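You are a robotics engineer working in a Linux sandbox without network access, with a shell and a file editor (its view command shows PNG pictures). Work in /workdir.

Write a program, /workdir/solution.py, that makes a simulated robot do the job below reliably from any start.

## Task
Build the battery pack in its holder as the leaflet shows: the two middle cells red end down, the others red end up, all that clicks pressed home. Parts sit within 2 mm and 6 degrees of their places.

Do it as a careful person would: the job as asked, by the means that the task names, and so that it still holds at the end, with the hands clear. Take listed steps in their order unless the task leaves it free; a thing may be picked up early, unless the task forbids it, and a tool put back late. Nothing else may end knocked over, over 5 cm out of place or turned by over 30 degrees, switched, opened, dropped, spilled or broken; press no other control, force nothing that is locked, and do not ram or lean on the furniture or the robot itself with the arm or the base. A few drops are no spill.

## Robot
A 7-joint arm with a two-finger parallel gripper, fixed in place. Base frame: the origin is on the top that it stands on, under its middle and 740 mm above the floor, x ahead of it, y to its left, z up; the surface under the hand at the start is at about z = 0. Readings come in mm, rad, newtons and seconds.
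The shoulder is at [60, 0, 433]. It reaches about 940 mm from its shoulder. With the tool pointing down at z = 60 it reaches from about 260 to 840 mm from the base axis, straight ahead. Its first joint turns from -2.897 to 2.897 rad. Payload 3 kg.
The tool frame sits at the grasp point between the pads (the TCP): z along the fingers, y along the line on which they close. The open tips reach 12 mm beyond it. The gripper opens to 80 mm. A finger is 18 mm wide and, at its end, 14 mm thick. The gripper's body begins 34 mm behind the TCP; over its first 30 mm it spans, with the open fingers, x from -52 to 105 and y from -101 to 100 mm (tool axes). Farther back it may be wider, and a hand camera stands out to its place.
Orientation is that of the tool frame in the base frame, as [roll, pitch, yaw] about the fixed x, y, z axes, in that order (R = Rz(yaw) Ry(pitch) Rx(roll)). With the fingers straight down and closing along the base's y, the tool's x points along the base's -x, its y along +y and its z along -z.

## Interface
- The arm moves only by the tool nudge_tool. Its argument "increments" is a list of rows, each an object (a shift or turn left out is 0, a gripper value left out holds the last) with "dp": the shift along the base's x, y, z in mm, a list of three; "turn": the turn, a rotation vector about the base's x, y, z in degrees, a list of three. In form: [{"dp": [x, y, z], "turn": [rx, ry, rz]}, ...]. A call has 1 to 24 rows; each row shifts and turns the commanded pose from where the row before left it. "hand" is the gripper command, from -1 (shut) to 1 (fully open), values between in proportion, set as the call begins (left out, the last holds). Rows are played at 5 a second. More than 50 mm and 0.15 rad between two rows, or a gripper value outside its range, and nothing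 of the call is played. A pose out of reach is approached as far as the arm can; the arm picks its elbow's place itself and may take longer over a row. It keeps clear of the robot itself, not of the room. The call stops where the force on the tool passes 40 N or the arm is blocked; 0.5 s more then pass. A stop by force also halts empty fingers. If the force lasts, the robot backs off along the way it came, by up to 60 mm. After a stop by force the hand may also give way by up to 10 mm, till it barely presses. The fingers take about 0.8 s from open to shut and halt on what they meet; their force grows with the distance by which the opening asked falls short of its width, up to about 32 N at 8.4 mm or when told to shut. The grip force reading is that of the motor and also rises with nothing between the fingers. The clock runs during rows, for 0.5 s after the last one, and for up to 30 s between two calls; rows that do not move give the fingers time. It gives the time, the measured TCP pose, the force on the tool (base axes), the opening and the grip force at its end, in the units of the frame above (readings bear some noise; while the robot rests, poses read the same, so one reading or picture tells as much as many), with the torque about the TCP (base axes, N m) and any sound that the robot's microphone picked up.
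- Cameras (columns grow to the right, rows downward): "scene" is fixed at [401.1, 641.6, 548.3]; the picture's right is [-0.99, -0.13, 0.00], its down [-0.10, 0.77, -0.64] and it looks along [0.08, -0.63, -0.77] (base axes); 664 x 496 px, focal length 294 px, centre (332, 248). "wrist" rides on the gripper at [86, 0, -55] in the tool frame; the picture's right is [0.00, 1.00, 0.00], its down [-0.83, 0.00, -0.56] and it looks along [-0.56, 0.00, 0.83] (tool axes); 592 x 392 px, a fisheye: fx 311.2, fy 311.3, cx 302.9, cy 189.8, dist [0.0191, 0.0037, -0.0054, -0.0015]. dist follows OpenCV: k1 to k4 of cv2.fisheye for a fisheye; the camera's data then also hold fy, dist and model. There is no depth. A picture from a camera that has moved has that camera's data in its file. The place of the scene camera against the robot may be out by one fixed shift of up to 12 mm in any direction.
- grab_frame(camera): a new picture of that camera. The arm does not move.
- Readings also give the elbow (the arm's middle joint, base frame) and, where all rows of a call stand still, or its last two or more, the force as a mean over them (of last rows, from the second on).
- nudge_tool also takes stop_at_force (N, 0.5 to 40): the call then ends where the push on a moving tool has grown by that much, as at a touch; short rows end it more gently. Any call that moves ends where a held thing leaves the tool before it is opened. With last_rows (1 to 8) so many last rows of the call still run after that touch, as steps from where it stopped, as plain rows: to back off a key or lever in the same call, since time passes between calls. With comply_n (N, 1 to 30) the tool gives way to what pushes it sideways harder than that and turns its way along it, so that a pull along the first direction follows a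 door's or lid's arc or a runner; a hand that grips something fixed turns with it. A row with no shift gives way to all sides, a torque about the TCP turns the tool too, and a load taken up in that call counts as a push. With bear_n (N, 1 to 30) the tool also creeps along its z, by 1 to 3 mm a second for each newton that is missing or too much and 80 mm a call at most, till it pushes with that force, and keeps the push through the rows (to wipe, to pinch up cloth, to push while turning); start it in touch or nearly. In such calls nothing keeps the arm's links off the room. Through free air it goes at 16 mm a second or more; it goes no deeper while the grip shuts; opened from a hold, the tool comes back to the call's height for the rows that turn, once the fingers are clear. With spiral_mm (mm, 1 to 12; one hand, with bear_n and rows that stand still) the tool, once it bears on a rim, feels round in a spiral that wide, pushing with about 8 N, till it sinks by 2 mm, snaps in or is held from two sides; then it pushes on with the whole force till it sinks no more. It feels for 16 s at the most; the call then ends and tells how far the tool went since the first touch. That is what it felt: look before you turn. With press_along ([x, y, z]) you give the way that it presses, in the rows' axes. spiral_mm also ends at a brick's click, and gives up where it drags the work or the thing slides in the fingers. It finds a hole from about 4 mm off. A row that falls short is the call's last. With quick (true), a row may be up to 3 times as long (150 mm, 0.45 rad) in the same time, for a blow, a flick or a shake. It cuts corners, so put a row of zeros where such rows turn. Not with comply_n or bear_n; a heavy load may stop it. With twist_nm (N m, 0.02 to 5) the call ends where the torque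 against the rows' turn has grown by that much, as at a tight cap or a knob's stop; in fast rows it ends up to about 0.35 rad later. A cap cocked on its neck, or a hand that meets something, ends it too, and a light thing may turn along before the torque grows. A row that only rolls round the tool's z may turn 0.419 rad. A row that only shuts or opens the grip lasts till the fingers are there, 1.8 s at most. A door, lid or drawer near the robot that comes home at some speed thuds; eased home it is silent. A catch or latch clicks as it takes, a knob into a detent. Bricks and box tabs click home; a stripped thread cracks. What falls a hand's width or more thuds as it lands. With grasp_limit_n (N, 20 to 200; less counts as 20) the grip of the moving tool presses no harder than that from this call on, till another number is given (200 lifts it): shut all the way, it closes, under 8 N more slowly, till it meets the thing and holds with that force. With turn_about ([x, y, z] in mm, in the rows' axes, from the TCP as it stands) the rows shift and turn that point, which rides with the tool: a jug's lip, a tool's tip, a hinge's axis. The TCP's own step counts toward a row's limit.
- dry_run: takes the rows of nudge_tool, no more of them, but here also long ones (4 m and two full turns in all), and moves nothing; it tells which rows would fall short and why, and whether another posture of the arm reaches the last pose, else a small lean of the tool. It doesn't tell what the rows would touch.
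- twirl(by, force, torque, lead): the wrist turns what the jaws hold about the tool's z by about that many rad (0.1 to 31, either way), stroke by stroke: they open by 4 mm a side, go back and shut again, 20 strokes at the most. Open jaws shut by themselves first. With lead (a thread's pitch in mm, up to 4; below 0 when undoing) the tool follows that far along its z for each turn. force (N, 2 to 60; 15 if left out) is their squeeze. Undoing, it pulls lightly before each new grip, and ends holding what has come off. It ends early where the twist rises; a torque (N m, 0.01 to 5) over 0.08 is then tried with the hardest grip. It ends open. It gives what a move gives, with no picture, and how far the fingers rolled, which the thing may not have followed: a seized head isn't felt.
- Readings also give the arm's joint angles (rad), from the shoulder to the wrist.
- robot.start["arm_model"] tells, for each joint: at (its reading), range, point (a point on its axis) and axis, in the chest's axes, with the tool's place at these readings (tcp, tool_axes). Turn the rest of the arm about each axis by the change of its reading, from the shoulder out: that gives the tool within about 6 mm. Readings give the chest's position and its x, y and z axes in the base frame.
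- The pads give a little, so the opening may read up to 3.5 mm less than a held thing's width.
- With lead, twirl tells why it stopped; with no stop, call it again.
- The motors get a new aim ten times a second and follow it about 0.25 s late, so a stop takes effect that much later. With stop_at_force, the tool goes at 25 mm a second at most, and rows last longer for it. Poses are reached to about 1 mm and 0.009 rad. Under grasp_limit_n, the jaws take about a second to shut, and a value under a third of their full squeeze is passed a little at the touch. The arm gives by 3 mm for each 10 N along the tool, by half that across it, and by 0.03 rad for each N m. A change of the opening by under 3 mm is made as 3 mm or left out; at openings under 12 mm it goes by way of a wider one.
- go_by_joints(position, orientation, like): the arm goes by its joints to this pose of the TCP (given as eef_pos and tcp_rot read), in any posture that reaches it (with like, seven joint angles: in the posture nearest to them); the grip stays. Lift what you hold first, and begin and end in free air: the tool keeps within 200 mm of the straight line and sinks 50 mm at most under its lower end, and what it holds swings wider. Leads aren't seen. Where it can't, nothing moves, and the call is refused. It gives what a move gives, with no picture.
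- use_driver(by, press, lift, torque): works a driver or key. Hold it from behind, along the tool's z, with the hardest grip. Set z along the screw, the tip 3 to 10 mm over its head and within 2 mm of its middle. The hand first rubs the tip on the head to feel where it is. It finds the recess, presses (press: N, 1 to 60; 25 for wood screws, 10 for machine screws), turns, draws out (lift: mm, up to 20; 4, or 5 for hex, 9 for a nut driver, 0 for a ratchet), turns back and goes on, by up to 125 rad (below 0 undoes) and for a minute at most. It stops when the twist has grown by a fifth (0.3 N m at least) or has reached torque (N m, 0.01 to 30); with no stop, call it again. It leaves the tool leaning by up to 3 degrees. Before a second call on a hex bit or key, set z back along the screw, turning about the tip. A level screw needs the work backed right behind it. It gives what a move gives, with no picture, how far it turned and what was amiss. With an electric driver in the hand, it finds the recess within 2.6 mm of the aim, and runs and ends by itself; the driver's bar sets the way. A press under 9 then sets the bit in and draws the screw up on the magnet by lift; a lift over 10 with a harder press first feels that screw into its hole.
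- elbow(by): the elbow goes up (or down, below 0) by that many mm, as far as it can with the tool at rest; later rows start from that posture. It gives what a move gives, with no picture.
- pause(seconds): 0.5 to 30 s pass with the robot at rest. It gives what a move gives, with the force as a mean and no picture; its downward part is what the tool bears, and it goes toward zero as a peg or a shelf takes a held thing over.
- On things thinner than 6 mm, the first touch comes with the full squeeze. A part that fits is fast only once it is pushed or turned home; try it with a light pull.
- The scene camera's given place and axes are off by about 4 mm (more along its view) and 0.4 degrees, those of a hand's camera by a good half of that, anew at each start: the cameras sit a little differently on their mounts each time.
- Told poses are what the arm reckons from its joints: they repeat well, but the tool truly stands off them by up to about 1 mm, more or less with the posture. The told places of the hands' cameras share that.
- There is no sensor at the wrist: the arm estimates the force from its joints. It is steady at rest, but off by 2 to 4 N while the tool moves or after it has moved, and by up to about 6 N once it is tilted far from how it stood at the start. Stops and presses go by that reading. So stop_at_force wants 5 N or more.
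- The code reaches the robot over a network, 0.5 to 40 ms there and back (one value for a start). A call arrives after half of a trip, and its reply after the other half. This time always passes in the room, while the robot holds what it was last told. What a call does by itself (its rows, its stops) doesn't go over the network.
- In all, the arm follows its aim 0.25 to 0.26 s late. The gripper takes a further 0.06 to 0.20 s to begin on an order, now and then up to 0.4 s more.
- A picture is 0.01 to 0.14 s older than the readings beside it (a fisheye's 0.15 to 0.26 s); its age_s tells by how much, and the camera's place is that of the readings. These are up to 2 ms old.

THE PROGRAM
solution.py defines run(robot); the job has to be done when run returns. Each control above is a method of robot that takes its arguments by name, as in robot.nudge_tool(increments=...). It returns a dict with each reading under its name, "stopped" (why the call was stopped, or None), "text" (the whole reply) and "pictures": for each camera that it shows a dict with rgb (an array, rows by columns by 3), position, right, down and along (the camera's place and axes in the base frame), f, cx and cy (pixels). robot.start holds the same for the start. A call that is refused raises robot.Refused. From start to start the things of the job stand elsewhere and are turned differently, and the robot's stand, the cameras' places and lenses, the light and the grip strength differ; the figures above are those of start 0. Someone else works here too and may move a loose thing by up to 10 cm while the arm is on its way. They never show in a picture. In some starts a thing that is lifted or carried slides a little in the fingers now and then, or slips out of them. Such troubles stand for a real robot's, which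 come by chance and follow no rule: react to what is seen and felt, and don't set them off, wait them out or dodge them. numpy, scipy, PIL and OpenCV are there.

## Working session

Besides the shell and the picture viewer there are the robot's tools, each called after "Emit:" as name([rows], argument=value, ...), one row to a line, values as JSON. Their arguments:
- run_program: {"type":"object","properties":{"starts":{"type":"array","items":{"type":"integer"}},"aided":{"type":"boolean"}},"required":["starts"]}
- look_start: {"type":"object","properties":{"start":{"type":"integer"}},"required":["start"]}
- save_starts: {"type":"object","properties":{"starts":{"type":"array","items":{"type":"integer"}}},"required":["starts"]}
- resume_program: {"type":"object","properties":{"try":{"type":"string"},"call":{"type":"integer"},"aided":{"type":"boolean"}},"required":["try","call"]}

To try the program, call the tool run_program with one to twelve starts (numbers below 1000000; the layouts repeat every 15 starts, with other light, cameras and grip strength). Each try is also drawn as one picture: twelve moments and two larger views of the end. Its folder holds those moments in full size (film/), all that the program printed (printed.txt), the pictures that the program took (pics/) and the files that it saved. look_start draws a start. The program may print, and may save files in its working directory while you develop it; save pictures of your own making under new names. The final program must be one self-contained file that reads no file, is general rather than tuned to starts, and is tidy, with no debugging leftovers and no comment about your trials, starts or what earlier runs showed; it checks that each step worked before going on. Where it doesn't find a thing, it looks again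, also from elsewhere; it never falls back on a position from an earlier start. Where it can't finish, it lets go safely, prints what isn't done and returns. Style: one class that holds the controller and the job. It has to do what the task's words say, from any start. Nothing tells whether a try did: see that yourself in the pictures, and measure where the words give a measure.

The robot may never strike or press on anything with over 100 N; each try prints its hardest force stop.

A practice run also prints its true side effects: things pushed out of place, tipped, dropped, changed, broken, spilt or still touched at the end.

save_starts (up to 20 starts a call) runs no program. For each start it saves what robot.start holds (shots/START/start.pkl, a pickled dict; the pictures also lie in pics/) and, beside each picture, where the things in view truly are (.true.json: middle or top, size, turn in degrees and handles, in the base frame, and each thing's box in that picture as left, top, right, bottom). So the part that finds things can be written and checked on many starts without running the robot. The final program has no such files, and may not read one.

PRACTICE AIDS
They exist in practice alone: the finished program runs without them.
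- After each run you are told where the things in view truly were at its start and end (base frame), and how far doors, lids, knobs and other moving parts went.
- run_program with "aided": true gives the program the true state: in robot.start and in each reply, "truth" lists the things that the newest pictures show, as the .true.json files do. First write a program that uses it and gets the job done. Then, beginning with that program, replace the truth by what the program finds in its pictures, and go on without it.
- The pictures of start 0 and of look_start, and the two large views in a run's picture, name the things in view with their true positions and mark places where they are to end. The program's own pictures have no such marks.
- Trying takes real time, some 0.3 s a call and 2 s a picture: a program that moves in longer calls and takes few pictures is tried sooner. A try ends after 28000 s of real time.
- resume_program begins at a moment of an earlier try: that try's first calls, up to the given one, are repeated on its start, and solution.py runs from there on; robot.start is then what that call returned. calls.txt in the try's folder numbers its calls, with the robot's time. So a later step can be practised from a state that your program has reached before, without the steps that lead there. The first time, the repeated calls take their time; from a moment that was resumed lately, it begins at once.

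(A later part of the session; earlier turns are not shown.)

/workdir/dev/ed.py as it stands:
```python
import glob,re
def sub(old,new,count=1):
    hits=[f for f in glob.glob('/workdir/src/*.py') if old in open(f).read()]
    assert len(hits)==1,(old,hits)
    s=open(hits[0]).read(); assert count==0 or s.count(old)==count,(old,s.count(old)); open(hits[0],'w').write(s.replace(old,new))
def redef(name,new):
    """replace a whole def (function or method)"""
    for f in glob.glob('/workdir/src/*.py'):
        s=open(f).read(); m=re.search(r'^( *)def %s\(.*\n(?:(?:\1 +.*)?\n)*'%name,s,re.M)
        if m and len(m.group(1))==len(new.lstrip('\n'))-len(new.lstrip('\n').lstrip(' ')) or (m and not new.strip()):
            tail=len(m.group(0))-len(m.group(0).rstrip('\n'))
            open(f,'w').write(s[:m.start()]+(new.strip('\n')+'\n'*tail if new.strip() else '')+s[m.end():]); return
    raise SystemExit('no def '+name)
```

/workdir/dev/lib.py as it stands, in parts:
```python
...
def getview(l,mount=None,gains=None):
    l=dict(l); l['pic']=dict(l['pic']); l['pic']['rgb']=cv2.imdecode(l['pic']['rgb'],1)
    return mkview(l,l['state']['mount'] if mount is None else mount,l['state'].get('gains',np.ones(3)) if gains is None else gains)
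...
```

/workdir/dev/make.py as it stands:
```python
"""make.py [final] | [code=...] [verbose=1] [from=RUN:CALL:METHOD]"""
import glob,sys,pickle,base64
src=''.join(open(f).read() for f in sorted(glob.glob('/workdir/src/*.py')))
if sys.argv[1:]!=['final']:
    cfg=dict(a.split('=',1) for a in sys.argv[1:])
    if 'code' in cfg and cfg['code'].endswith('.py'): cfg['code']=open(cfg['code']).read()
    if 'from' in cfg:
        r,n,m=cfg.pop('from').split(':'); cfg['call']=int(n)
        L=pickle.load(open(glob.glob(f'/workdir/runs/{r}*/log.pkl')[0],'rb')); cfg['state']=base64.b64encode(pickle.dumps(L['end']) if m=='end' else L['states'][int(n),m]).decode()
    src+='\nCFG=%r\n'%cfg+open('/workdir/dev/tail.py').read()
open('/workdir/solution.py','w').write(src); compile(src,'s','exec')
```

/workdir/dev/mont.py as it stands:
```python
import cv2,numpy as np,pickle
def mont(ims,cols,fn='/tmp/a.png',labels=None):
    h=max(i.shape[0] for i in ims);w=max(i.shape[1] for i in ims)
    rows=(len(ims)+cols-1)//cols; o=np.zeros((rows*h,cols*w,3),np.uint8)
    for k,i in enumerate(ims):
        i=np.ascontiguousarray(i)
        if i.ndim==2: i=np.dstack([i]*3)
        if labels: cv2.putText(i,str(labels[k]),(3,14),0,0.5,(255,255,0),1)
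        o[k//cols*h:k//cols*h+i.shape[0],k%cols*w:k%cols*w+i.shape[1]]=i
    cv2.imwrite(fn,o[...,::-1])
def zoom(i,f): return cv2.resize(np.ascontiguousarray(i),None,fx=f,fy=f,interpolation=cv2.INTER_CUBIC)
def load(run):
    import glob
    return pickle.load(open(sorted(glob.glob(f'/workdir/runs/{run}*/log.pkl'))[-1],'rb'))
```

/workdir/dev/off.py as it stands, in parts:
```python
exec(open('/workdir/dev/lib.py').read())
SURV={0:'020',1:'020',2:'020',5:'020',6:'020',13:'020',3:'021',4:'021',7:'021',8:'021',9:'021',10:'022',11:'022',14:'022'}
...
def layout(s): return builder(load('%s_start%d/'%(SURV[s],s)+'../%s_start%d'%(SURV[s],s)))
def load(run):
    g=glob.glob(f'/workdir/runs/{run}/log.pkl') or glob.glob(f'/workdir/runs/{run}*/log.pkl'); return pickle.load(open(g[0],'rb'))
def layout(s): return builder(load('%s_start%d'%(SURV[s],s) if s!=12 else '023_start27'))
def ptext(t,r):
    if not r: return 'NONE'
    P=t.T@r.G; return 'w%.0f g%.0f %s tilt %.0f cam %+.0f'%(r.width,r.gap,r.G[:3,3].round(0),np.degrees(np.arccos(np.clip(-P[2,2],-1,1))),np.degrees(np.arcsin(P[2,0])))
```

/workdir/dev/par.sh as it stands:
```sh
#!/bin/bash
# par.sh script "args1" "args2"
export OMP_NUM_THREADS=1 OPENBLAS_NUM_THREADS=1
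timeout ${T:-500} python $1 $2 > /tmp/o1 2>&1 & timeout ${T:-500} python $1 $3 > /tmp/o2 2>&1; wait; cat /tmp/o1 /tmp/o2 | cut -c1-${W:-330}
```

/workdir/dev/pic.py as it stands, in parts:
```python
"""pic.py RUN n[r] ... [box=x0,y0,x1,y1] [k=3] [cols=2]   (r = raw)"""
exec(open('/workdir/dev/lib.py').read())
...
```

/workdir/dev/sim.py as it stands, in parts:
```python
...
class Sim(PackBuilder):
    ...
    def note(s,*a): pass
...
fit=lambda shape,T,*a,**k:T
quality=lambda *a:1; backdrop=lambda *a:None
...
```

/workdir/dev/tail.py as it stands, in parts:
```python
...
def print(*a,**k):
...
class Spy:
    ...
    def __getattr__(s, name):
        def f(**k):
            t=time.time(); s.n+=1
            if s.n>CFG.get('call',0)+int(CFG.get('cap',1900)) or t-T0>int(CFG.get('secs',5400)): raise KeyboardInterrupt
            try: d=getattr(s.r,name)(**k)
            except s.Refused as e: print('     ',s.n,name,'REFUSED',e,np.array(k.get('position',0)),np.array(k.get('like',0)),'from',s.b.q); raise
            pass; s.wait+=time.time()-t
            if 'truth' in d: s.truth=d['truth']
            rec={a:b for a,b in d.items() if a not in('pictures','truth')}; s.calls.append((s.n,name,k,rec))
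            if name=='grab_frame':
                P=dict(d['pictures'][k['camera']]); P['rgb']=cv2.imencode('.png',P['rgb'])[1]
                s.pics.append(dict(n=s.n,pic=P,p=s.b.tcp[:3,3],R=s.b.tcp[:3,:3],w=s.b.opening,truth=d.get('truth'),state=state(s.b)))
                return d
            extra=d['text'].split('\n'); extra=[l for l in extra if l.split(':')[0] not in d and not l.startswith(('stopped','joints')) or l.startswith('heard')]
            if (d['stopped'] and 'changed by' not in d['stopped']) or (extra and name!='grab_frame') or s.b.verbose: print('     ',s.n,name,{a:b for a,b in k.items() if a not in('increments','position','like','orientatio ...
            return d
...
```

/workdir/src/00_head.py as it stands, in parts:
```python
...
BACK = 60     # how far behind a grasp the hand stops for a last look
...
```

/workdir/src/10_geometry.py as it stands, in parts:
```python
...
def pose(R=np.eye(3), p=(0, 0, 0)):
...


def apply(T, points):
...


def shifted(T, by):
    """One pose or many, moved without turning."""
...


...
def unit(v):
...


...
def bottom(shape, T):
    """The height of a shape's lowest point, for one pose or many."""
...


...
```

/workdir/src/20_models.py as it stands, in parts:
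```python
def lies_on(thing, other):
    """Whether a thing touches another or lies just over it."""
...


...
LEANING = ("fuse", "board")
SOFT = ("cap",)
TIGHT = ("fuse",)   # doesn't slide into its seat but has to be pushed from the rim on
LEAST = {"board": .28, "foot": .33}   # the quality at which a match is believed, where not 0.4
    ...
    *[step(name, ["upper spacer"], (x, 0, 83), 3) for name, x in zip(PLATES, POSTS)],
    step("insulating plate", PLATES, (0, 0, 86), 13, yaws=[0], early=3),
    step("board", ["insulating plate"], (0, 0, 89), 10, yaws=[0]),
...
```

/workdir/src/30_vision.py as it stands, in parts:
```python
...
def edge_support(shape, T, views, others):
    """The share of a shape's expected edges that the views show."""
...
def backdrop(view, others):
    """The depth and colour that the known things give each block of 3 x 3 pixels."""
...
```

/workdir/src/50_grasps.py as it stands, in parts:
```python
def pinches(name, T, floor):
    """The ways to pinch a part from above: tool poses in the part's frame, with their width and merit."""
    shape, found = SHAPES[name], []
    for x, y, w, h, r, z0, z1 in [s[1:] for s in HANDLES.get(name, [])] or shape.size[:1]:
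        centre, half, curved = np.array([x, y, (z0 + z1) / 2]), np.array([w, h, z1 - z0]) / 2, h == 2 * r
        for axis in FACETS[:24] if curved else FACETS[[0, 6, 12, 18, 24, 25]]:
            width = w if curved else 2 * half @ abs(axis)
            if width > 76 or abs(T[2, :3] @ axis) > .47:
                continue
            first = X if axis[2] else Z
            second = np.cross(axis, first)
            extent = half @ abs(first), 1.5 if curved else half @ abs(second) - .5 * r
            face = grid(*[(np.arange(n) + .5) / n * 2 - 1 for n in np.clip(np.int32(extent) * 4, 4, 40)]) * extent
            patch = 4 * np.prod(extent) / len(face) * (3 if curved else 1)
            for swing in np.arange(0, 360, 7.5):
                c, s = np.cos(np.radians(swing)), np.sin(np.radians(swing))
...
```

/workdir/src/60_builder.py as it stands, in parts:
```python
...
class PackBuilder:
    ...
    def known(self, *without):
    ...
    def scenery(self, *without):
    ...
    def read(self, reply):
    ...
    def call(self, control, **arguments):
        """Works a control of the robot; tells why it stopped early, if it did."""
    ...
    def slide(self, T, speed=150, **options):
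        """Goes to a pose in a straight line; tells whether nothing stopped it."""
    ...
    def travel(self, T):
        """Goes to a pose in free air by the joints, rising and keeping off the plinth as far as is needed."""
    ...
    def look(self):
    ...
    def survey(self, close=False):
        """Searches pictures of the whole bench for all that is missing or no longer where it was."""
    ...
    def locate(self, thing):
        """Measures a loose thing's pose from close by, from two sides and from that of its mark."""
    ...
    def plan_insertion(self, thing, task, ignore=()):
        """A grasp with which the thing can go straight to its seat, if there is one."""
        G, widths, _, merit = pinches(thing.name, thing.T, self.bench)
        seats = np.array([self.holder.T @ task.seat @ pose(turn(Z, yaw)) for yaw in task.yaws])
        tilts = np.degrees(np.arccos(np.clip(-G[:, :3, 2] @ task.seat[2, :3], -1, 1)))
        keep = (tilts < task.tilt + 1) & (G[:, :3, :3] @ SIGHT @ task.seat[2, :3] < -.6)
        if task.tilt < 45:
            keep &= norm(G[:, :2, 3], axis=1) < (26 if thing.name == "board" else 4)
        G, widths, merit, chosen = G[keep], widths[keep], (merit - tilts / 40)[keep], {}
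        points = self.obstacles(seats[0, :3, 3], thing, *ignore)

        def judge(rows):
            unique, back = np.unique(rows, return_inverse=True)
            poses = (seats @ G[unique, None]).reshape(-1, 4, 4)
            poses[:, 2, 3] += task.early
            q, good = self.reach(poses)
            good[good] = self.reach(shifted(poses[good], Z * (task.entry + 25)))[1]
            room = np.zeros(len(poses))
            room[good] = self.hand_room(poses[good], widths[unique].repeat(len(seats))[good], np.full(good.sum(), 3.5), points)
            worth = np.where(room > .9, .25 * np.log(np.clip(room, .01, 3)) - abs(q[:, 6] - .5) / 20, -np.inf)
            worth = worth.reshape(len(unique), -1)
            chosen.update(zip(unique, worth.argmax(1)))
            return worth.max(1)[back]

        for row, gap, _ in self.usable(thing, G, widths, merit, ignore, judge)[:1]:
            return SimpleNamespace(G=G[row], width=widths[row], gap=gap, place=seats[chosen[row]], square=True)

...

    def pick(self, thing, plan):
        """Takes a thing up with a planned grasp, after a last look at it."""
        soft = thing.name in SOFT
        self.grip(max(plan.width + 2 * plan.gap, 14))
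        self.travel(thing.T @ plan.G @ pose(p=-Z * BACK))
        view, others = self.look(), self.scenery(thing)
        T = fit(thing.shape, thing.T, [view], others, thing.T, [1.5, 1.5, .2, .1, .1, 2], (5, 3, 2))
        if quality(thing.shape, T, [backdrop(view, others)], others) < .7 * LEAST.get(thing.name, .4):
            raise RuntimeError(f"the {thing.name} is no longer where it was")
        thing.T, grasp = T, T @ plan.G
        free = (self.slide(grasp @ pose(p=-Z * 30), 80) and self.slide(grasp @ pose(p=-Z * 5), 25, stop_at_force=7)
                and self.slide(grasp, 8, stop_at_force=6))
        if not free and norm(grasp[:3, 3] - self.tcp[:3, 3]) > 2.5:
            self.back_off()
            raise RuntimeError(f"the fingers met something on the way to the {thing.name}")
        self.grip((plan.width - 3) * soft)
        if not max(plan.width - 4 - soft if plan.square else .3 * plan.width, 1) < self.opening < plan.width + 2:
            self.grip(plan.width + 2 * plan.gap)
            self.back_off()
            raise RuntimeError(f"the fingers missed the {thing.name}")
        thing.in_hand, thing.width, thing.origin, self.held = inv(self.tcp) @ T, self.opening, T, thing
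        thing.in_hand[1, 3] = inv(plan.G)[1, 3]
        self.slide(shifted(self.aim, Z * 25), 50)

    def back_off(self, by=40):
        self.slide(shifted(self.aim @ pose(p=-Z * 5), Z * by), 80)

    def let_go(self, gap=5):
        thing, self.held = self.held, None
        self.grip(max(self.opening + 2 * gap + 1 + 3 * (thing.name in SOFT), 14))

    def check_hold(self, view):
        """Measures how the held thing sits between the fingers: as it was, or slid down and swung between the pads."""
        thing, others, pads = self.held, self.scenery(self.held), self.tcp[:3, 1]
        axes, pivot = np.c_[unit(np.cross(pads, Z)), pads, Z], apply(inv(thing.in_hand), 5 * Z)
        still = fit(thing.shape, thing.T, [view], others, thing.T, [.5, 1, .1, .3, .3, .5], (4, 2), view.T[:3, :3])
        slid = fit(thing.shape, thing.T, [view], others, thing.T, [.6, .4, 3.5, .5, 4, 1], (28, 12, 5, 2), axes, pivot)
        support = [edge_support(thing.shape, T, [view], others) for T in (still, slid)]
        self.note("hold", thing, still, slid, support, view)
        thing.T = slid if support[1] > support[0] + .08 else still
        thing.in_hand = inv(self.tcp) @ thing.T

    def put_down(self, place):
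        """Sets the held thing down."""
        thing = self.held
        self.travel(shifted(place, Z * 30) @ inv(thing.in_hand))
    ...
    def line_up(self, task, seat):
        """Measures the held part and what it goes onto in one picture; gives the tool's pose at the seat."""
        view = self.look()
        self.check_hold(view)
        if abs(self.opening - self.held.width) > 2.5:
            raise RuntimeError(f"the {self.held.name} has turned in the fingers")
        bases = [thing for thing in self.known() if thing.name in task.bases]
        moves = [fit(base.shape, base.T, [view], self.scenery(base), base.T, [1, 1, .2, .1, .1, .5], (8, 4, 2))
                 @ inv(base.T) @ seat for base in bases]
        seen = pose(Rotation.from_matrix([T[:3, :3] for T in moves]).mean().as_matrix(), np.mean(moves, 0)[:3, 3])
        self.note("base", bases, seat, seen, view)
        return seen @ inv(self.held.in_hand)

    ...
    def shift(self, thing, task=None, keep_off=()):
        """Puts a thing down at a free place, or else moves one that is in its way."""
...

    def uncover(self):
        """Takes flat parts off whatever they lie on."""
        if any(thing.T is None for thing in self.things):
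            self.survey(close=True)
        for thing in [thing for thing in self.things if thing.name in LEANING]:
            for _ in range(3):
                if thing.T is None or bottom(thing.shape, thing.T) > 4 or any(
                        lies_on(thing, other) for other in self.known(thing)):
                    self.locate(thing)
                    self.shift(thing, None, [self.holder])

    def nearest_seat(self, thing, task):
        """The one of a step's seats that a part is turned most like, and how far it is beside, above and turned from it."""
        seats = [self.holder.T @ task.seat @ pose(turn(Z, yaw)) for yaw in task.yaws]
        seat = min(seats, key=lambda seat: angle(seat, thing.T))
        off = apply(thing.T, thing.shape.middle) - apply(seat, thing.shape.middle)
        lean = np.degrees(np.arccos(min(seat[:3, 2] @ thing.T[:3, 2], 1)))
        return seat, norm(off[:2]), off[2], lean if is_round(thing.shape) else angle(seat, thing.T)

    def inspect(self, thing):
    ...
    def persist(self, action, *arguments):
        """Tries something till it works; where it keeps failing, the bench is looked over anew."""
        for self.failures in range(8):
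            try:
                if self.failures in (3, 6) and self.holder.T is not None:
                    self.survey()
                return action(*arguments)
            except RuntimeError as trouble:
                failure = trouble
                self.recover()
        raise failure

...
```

```bash
cd /workdir && cat > /tmp/e.py <<'E'
exec(open('/workdir/dev/ed.py').read())
sub('''if width > 76 or abs(T[2, :3] @ axis) > .47:''','''if width > 76 or abs(T[2, :3] @ axis) > .47 or (name == "fuse" and axis[2]):''')
sub('''13, yaws=[0], early=3),''','''13, yaws=[0], early=3, tilt=31),''')
sub('''task.seat[2, :3] < -.6)''','''task.seat[2, :3] < -.5)''')
sub('''keep &= norm(G[:, :2, 3], axis=1) < (26''','''keep &= norm(G[:, :2] @ [0, 0, 8, 1], axis=1) < (26''')
redef('pick','''
    def pick(self, thing, plan):
        """Takes a thing up with a planned grasp, after a last look at it."""
        self.grip(max(plan.width + 2 * plan.gap, 14))
        self.travel(thing.T @ plan.G @ pose(p=-Z * BACK))
        view, others = self.look(), self.scenery(thing)
        T = fit(thing.shape, thing.T, [view], others, thing.T, [1.5, 1.5, .2, .1, .1, 2], (5, 3, 2))
        if quality(thing.shape, T, [backdrop(view, others)], others) < .7 * LEAST.get(thing.name, .4):
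            raise RuntimeError(f"the {thing.name} is no longer where it was")
        thing.T, grasp = T, T @ plan.G
        free = (self.slide(grasp @ pose(p=-Z * 30), 80) and self.slide(grasp @ pose(p=-Z * 5), 25, stop_at_force=7)
                and self.slide(grasp, 8, stop_at_force=6))
        if not free and norm(grasp[:3, 3] - self.tcp[:3, 3]) > 2.5:
            self.back_off()
            raise RuntimeError(f"the fingers met something on the way to the {thing.name}")
        if free and apply(T, thing.shape.skin)[:, 2].max() < self.bench + 6:   # so thin that the tips must touch the bench
            self.slide(shifted(grasp, -Z * 4), 4, stop_at_force=5)
        if not self.pinch(thing, plan):
            self.grip(plan.width + 2 * plan.gap)
            self.back_off()
            raise RuntimeError(f"the fingers missed the {thing.name}")
        thing.in_hand, thing.width, thing.origin, self.held = inv(self.tcp) @ T, self.opening, T, thing
        thing.in_hand[1, 3] = inv(plan.G)[1, 3]
        self.slide(shifted(self.aim, Z * 25), 50)

    def pinch(self, thing, plan):
        """Shuts the fingers, lightly on what is soft; tells whether they hold the thing."""
        if thing.name in SOFT:
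            self.grip(plan.width - 3)
            return self.grip(plan.width - 3) and self.reply["gripper_force"] > 1.5
        return self.grip(0) and max(plan.width - 4 if plan.square else .3 * plan.width, 1) < self.opening < plan.width + 2
''')
redef('grip','''
    def grip(self, opening):
        """Sets the fingers' opening; tells whether nothing stopped them."""
        stopped = self.call("nudge_tool", increments=[{"dp": [0, 0, 0]}] * 3, hand=min(opening, 80) / 40 - 1)
        if "force" in (stopped or ""):
            self.aim = self.tcp
        return not stopped
''')
sub('''        view = self.look()
        self.check_hold(view)
        if abs(self.opening - self.held.width) > 2.5:
            raise RuntimeError(f"the {self.held.name} has turned in the fingers")
''','''        view = self.look()
        moved = self.check_hold(view)
        if abs(self.opening - self.held.width) > 2.5 or (task.name in TIGHT and moved > .8):
            raise RuntimeError(f"the {self.held.name} has moved in the fingers")
''')
redef('check_hold','''
    def check_hold(self, view):
        """Measures how the held thing sits between the pads, as it was or slid and swung; gives how far it has moved."""
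        thing, others, pads = self.held, self.scenery(self.held), self.tcp[:3, 1]
        axes, pivot = np.c_[unit(np.cross(pads, Z)), pads, Z], apply(inv(thing.in_hand), 5 * Z)
        still = fit(thing.shape, thing.T, [view], others, thing.T, [.5, 1, .1, .3, .3, .5], (4, 2), view.T[:3, :3])
        slid = fit(thing.shape, thing.T, [view], others, thing.T, [.6, .4, 3.5, .5, 4, 1], (28, 12, 5, 2), axes, pivot)
        support = [edge_support(thing.shape, T, [view], others) for T in (still, slid)]
        self.note("hold", thing, still, slid, support, view)
        T = slid if support[1] > support[0] + .08 else still
        moved = norm(np.cross(apply(T - thing.T, thing.shape.middle), pads))
        thing.T, thing.in_hand = T, inv(self.tcp) @ T
        return moved
''')
redef('uncover','''
    def uncover(self):
        """Takes flat parts off whatever they lie on, and looks for what they hid."""
        leaning = [thing for thing in self.things if thing.name in LEANING]
        if any(thing.T is None for thing in leaning):
            self.survey(close=True)
        for thing in leaning:
            for _ in range(3):
                if thing.T is None or self.lies_high(thing):
                    self.locate(thing)
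                if self.lies_high(thing):
                    self.shift(thing, None, [self.holder, SimpleNamespace(T=thing.T)])
        for close in False, True:
            if any(thing.T is None for thing in self.things):
                self.survey(close)

    def lies_high(self, thing):
        return bottom(thing.shape, thing.T) > 4 or any(lies_on(thing, other) for other in self.known(thing))
''')
E
python /tmp/e.py; grep -n "grip(" src/60_builder.py; grep -n "keep_off" src/60_builder.py | cut -c1-160; cat dev/sim.py
```

```text
62:    def grip(self, opening):
436:        self.grip(max(plan.width + 2 * plan.gap, 14))
451:            self.grip(plan.width + 2 * plan.gap)
461:            self.grip(plan.width - 3)
462:            return self.grip(plan.width - 3) and self.reply["gripper_force"] > 1.5
463:        return self.grip(0) and max(plan.width - 4 if plan.square else .3 * plan.width, 1) < self.opening < plan.width + 2
470:        self.grip(max(self.opening + 2 * gap + 1 + 3 * (thing.name in SOFT), 14))
570:        self.grip(task.spread)
578:        self.grip(50)
380:    def plan_shift(self, thing, task=None, keep_off=(), ignore=(), ways=pinches):
385:                for place in self.free_places(thing, plan, keep_off):
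401:    def free_places(self, thing, plan, keep_off):
410:        for other in keep_off:
583:    def shift(self, thing, task=None, keep_off=()):
586:            plan = self.plan_shift(thing, task if ways is pinches else None, keep_off, (), ways)
590:            if len(keep_off) < 3 and self.make_way(
591:                    thing, self.plan_shift(thing, None, keep_off, self.movable(thing), ways), keep_off):
599:    def make_way(self, thing, plan, keep_off=()):
605:            self.shift(blocker, None, [thing, *(keep_off or [self.holder])])
"""sim.py N.. : planning-only run of the whole job; N<15 surveyed layouts, else random ones"""
exec(open('/workdir/dev/off.py').read())
class Sim(PackBuilder):
    log=[]; n=0
    def note(s,*a): pass
    def call(s,control,**k):
        s.n+=1; q=s.q; T=s.cmd; op=s.opening
        if control=='go_by_joints':
            path=np.linspace(q,k['like'],20); q=np.array(k['like']); T=forward(s.arm,q[None])[0][0]; P=forward(s.arm,path)[0]
            r=s.room(P,10.).min()
            if r<4 and s.held is None or not s.arm_clear(path,-10).all(): s.log.append('TIGHT(%.0f,%d)'%(r,s.arm_clear(path).all()))
        elif control=='nudge_tool':
            for row in k['increments']:
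                T=nudged(T,np.r_[row['dp'],np.radians(row.get('turn',[0,0,0]))],T[:3,3])
            (q,),ok=inverse(s.arm,T[None],q)
            if not ok[0]: s.log.append('SHORT%s%s'%(T[:3,3].round(),q.round(2) if VERB else ''))
            if 'hand' in k: op=max((k['hand']+1)*40,s.want); s.want=0
        s.cmd=T; s.read({'joint angles':q,'gripper_width':op,'tcp_rot':Rotation.from_matrix(T[:3,:3]).as_euler('xyz'),'eef_pos':T[:3,3],'stopped':None,'ft_force':[0,0,0]})
    def look(s): return SimpleNamespace(T=s.tcp@pose(np.c_[Y,np.cross(SIGHT,Y),SIGHT],CAMERA))
    def locate(s,t):
        c=apply(t.T,t.shape.middle); s.views=s.look_twice(c) if LOOK else []
        if any(norm(v.T[:3,3]-c)>240 for v in s.views): s.log.append('FAR(%s)'%t.name)
    def inspect(s,t): pass
    def survey(s,*a): pass
    def check_hold(s,v): pass
    def line_up(s,task,seat): return seat@inv(s.held.in_hand)
    def sink(s,task,goal): s.slide(shifted(goal,Z*task.early)); return True
    def press(s,*a): PackBuilder.press(s,*a); return 0
    def grip(s,o,**k):
        if s.plan and o<s.plan.width-2.5: s.want=s.plan.width; s.plan=None
        PackBuilder.grip(s,o,**k)
    def pick(s,t,p):
        s.plan=p; PackBuilder.pick(s,t,p); s.lifts+=1
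        if VERB: print('  pick',t.name,t.origin[:3,3].round(),ptext(SimpleNamespace(T=t.origin),p),'->',p.place[:3,3].round(),p.place[2,:3].round())
    def put_down(s,place):
        t=s.held; PackBuilder.put_down(s,place); t.T=shifted(place,-Z*bottom(t.shape,place)) if place is not t.origin else place; s.log.append(t.name.replace(' ','_')[:8])
    def persist(s,action,*a):
        try: return action(*a)
        except RuntimeError as e: s.log.append('!!'+str(e)); s.fail=True; s.failed=pickle.dumps(dict(things=[{k:v for k,v in vars(t).items() if k!='shape'} for t in s.things],mount=s.mount,bench=s.bench,held=[]))
        s.held=None; s.slide(shifted(s.aim,Z*100))
        if a:
            t=s.choose(a[0]); t.T,t.loose=s.holder.T@a[0].seat,False
fit=lambda shape,T,*a,**k:T
quality=lambda *a:1; backdrop=lambda *a:None
LOOK='look' in sys.argv; VERB='v' in sys.argv
def scatter(b,rng):
    H=b.holder.T; placed=[t for t in b.things if t.name in('plinth','holder','leaflet','bin')]
    def put(t,R,z=0,on=None):
        for _ in range(3000):
            p=apply(H,[rng.uniform(-410,410),rng.uniform(-190,200),0])*[1,1,0] if on is None else on.T[:3,3]*[1,1,0]+rng.uniform(-1,1,3)*(on.shape.high-on.shape.low)*[.4,.4,0]
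            Q=turn(Z,rng.uniform(0,360) if t.name not in('rack','tray') else rng.uniform(-25,25)+180*rng.integers(2))
            Q=(H[:3,:3]@Q if t.name in('rack','tray') else Q)@R; T=pose(Q,p-Q@t.shape.middle); T=shifted(T,-Z*bottom(t.shape,T)); pts=apply(T,t.shape.skin)
            if not 190<norm(p)<(900 if t.name not in('rack','tray') else 830) or (pts[:,0]<160).any() and (abs(pts[:,1]-42)<180).any(): continue
            if on is not None:
                for z in range(0,90):
                    if overlap(t.shape,shifted(T,Z*z),[(on.shape,on.T)])<.3: break
                T=shifted(T,Z*z); pts=pts+Z*z
            if all(u is on or cKDTree(apply(u.T,u.shape.skin)[:,:2]).query(pts[:,:2])[0].min()>(14 if u.name!='plinth' else 2) and distance(u.shape,apply(inv(u.T),pts)).min()>1 for u in placed):
                t.T=T; placed.append(t); return
        raise SystemExit('no place '+t.name)
    rack,tray=b.named('rack')[0],b.named('tray')[0]; put(rack,np.eye(3)); put(tray,np.eye(3))
    b.named('insulating plate')[0].T=tray.T@pose(p=(-59.5,0,16)); holes=rng.permutation(6)
    for i,t in enumerate(b.named('cell')):
        if rng.random()<.25: t.T=rack.T@pose(p=((holes[i]%3-1)*48,26*(-1)**(holes[i]//3),4))
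        else: put(t,np.eye(3))
    for name in ('sleeve','lid','foot','upper spacer','lower spacer','wide bus plate','narrow bus plate','indicator','cap','board','fuse'):
        on=None
        if name=='fuse' and rng.random()<.4: on=b.named(rng.choice(['holder','holder','foot','tray','rack']))[0]
        put(b.named(name)[0],RESTS[name][0],on=on)
def make(n):
    s=n if n<15 else [0,1,2,5,13,6][n%6]
    a=layout(s); b=Sim(a.robot); b.robot.Refused=KeyError; b.things,b.holder,b.leaflet,b.bench=a.things,a.holder,a.leaflet,a.bench
    b.read(a.reply); b.aim=b.cmd=b.tcp; b.log=[]; b.want=0; b.plan=None; b.lifts=0; b.fail=False
    if n>=15: scatter(b,np.random.default_rng(n))
    for t in b.loose():
        f=level(t.shape,t.T)
        if angle(f,t.T)<3.5: t.T=shifted(f,Z*(b.bench-bottom(t.shape,f))) if bottom(t.shape,f)<3.2 else f
    for t in b.things:
        if t.T is None: t.T=shifted(b.named('fuse')[0].T@pose(p=b.named('fuse')[0].shape.middle),0*Z); t.T=pose(p=t.T[:3,3]*[1,1,0])
    return b
if __name__=='__main__' and sys.argv[0].endswith('sim.py'):
  for n in [int(a) for a in sys.argv[1:] if a.isdigit()]:

    t0=time.time(); b=make(n); b.persist(b.uncover)
    for task in STEPS: b.persist(b.do,task)
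    if b.fail: open('/tmp/fail%d.pkl'%n,'wb').write(b.failed)
    print(n,'lifts',b.lifts,'%.0fs'%(time.time()-t0),' '.join(b.log),flush=True)
```

```bash
cd /workdir && cat > /tmp/e.py <<'E'
exec(open('/workdir/dev/ed.py').read())
sub('len(keep_off) < 3','len(keep_off) < 4')
sub('for self.failures in range(8):','for self.failures in range(12):')
sub('self.failures in (3, 6) and','self.failures in (3, 6, 9) and')
E
python /tmp/e.py; sed -i "s/def check_hold(s,v): pass/def check_hold(s,v): return 0/; s/        PackBuilder.grip(s,o,\*\*k)/        return PackBuilder.grip(s,o,**k)/; s/'ft_force':\[0,0,0\]}/'ft_force':[0,0,0],'gripper_force':5}/" dev/sim.py; sed -n 10,22p runs/025_start39/log.txt | cut -c1-170; timeout 60 python - <<'E'
import pickle
L=pickle.load(open('runs/025_start39/log.pkl','rb'))
for n,name,k,r in L['calls']:
    if k.get('hand')==-1 and n<300: print(n,r['eef_pos'],r['gripper_width'],r['gripper_force'],r['stopped'])
E
grep -h -E "inspect@" runs/025_start*/log.txt | awk '{print $3}' | sort -n | head -8 | tr '\n' ' '; grep -h -B1 -A1 spiral@ runs/025_start*/log.txt | grep -E "sunk|spiral@" | cut -c1-80 | paste - - | head -30
```

```text
  plan_shift@101 w 24 gap 6 tcp(part) [11.3  0.5  9.9] tilt 0 cam -0 -> [544. -77.   3.] up [ 1. -0. -0.] 
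  pick@101 w 20.8 off [-0.1  0.   0. ] [-0.1 -0.   0.1] 
    hold@115 still 0.91 [-0.3 -0.  -0.2] [-0.  -0.  -0.4] | slid 0.92 [-0.4 -0.1 -0.1] [-0.3 -0.2 -0.9] | true [ 1.3 -0.7 -0.2] 
=== do 0 foot call 119 t 198
  locate@119 foot c=[442.2  72.1   5.8] up=[0. 0. 1.] yaw 113.6 truth d=[ 0.2  0.1 -0.2] yaw -66.0 tilt 0 
  plan_insertion@128 w 56 gap 6 tcp(part) [ 0.  -0.  16.3] tilt 0 cam +0 -> [ 527. -251.   10.] up [-0. -0.  1.] 
  !! pick the fingers missed the foot
  !! do the fingers missed the foot
=== do 0 foot call 140 t 227
  locate@140 foot c=[388.4 105.    5.8] up=[ 0. -0.  1.] yaw -59.1 truth d=[ 0.4  0.  -0.2] yaw -59.0 tilt 0 
  plan_insertion@147 w 56 gap 6 tcp(part) [ 0.  -0.  16.3] tilt 0 cam +0 -> [ 527. -251.   10.] up [-0. -0.  1.] 
  pick@147 w 55.4 off [ 0.3  0.1 -0.2] [ 0.2  0.  -0.1] 
    hold@164 still 0.79 [-0.3 -0.1 -0.1] [ 0.  -0.2 -0. ] | slid 0.82 [-0.6 -0.   0.1] [ 0.  -0.4 -0. ] | true [-0.2  0.1  0.1] 
84 [432.7, -319.5, 57.1] 18.1 36.7 None
109 [518.4, -264.4, 23.5] 20.8 37.3 None
137 [442.4, 71.8, 16.6] 0.0 28.0 None
158 [387.8, 105.1, 16.4] 55.4 37.0 None
178 [526.6, -251.9, 120.0] 0.0 28.0 None
205 [373.0, -33.6, 20.7] 49.7 37.0 None
225 [526.7, -252.0, 134.5] 0.0 25.3 None
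256 [598.9, -285.0, 37.8] 17.0 37.1 None
286 [427.7, 69.4, 17.4] 17.0 37.0 None
0.06 0.11 0.39 0.39 0.45 0.46 0.46 0.47     sunk@787 [-0.8 -1.   7.6] F [ 1.2 -2.6  2. ]	    spiral@788 [ 0.  -2.1  7.7] F [ 2.  -2.1  7.1]
    sunk@799 [-1.1 -0.3  7.6] F [ 0.5 -1.9  0.1]	    spiral@800 [-3.  -1.1  7.7] F [-2.4 -0.8  6.6]
    sunk@244 [-0.3  0.3  2.6] F [ 0.8 -1.7  0.7]	    spiral@245 [ 0.6  1.3 -0.6] F [-1.9 -1.  12.7]
    sunk@677 [-0.7 -0.1  7.7] F [-1.  -3.9  0.6]	    spiral@678 [-2.  -0.8 -0.2] F [-1.2 -3.3  8.9]
    spiral@121 [-0.5  0.1 -0.1] F [1.1 0.1 0.2]	    sunk@1250 [-0.2 -0.3  3.4] F [ 1.4 -0.2  2.5]
    spiral@1251 [-1.1 -0.8  0.1] F [-1.6  0.7  7.8]	
```

```bash
cd /workdir && T=570 dev/par.sh dev/sim.py "0 6 8 3" "13 1 2 5"
```

```text
0 lifts 26 74s board cell cell cell cell cell fuse sleeve
6 lifts 32 108s fuse board cell cell cell cell cell cell cell upper_sp fuse indicato sleeve sleeve
8 lifts 29 100s board cell cell cell cell cell cell cell fuse sleeve sleeve SHORT[ 476. -207.   19.] SHORT[ 476. -208.   14.] SHORT[ 476. -208.   14.] SHORT[ 476. -208.   14.]
3 lifts 27 79s fuse board cell cell cell cell cell sleeve sleeve
13 lifts 30 105s fuse board foot cell cell cell cell cell cell cell fuse sleeve
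1 lifts 30 106s board cell cell cell cell cell cell cell upper_sp fuse sleeve sleeve
2 lifts 27 82s lower_sp cell cell cell cell cell upper_sp board sleeve
5 lifts 30 96s lower_sp fuse cell cell cell cell cell upper_sp wide_bus fuse indicato sleeve
```

```bash
cd /workdir && grep -h END runs/025_start*/log.txt; ls -la runs/025_start30/ | head; du -sh runs; df -h /workdir | tail -1; free -m; python dev/make.py
```

```text
END calls 1357 real 2566 wait 2078 sim 1946
END calls 1309 real 2187 wait 1714 sim 1853
END calls 1572 real 2803 wait 2228 sim 2202
END calls 1377 real 2454 wait 1972 sim 1922
END calls 1272 real 2377 wait 1879 sim 1795
END calls 1262 real 2272 wait 1823 sim 1730
total 82460
drwxr-xr-x  4 agent agent     4096 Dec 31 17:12 .
drwxr-xr-x 57 agent agent     4096 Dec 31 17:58 ..
-rw-r--r--  1 agent agent    31630 Jan  1  1970 calls.txt
drwxr-xr-x  2 agent agent     4096 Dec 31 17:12 film
-rw-r--r--  1 agent agent  1318899 Jan  1  1970 film.png
-rw-r--r--  1 agent agent 82923038 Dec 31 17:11 log.pkl
-rw-r--r--  1 agent agent    24857 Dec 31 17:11 log.txt
drwxr-xr-x  2 agent agent    20480 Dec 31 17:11 pics
-rw-r--r--  1 agent agent       65 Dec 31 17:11 printed.txt
3.2G	runs
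/dev/vda        252G  4.7G   77G   6% /
               total        used        free      shared  buff/cache   available
Mem:            3984         339        3553          13         331        3645
Swap:              0           0           0
```

```bash
cd /workdir && ls runs/025_start30/pics | head -6; ls runs/025_start30/pics | wc -l; timeout 60 python dev/pic.py 025_start30 | cut -c1-100; ls runs/027_start43/pics | head -5; timeout 60 python dev/pic.py 027_start43; python - <<'E'
import cv2,pickle,numpy as np,glob
L=pickle.load(open('runs/025_start30/log.pkl','rb')); a=cv2.imdecode(L['pics'][5]['pic']['rgb'],1)
for f in sorted(glob.glob('runs/025_start30/pics/*wrist.png'))[:9]:
    b=cv2.imread(f)[...,::-1]; print(f,a.shape==b.shape and abs(a.astype(int)-b).max())
E
```

```text
000_scene.json
000_scene.png
000_wrist.json
000_wrist.png
006_wrist.json
006_wrist.png
482
[5, 8, 11, 14, 18, 22, 26, 30, 34, 38, 43, 46, 49, 52, 55, 58, 61, 65, 69, 73, 79, 89, 98, 101, 105,
1045_wrist.json
1045_wrist.png
1048_wrist.json
1048_wrist.png
1240_wrist.json
[986, 989, 1179]
runs/025_start30/pics/000_wrist.png 235
runs/025_start30/pics/006_wrist.png 242
runs/025_start30/pics/009_wrist.png 233
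runs/025_start30/pics/013_wrist.png 233
runs/025_start30/pics/017_wrist.png 247
runs/025_start30/pics/022_wrist.png 228
runs/025_start30/pics/027_wrist.png 0
runs/025_start30/pics/031_wrist.png 233
runs/025_start30/pics/036_wrist.png 240
```

```bash
cd /workdir && python - <<'E'
s=open('dev/tail.py').read(); s=s.replace("P['rgb']=cv2.imencode('.png',P['rgb'])[1]","P['rgb']=None"); open('dev/tail.py','w').write(s)
LOAD='''def load(run):
    import os
    f=(glob.glob(f'/workdir/runs/{run}/log.pkl') or glob.glob(f'/workdir/runs/{run}*/log.pkl'))[0]; L=pickle.load(open(f,'rb'))
    files=sorted(glob.glob(os.path.dirname(f)+'/pics/*_wrist.png'),key=lambda p:int(os.path.basename(p).split('_')[0]))
    if isinstance(L,dict):
        for l,p in zip(L['pics'][::-1],files[::-1]): l['file']=p
    return L
'''
s=open('dev/lib.py').read(); import re
s=re.sub(r'def load\(run\):.*\n',lambda m:LOAD,s).replace("l['pic']['rgb']=cv2.imdecode(l['pic']['rgb'],1)","l['pic']['rgb']=cv2.imread(l['file'])[...,::-1] if l['pic']['rgb'] is None else cv2.imdecode(l['pic']['rgb'],1)"); open('dev/lib.py','w').write(s)
s=open('dev/off.py').read(); s=re.sub(r'def load\(run\):\n.*\n','',s); open('dev/off.py','w').write(s)
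E
python dev/make.py; grep -n "def load" -A2 dev/off.py; timeout 100 python dev/pic.py 025_start30 | cut -c1-50
```

```text
[5, 8, 11, 14, 18, 22, 26, 30, 34, 38, 43, 46, 49,
```

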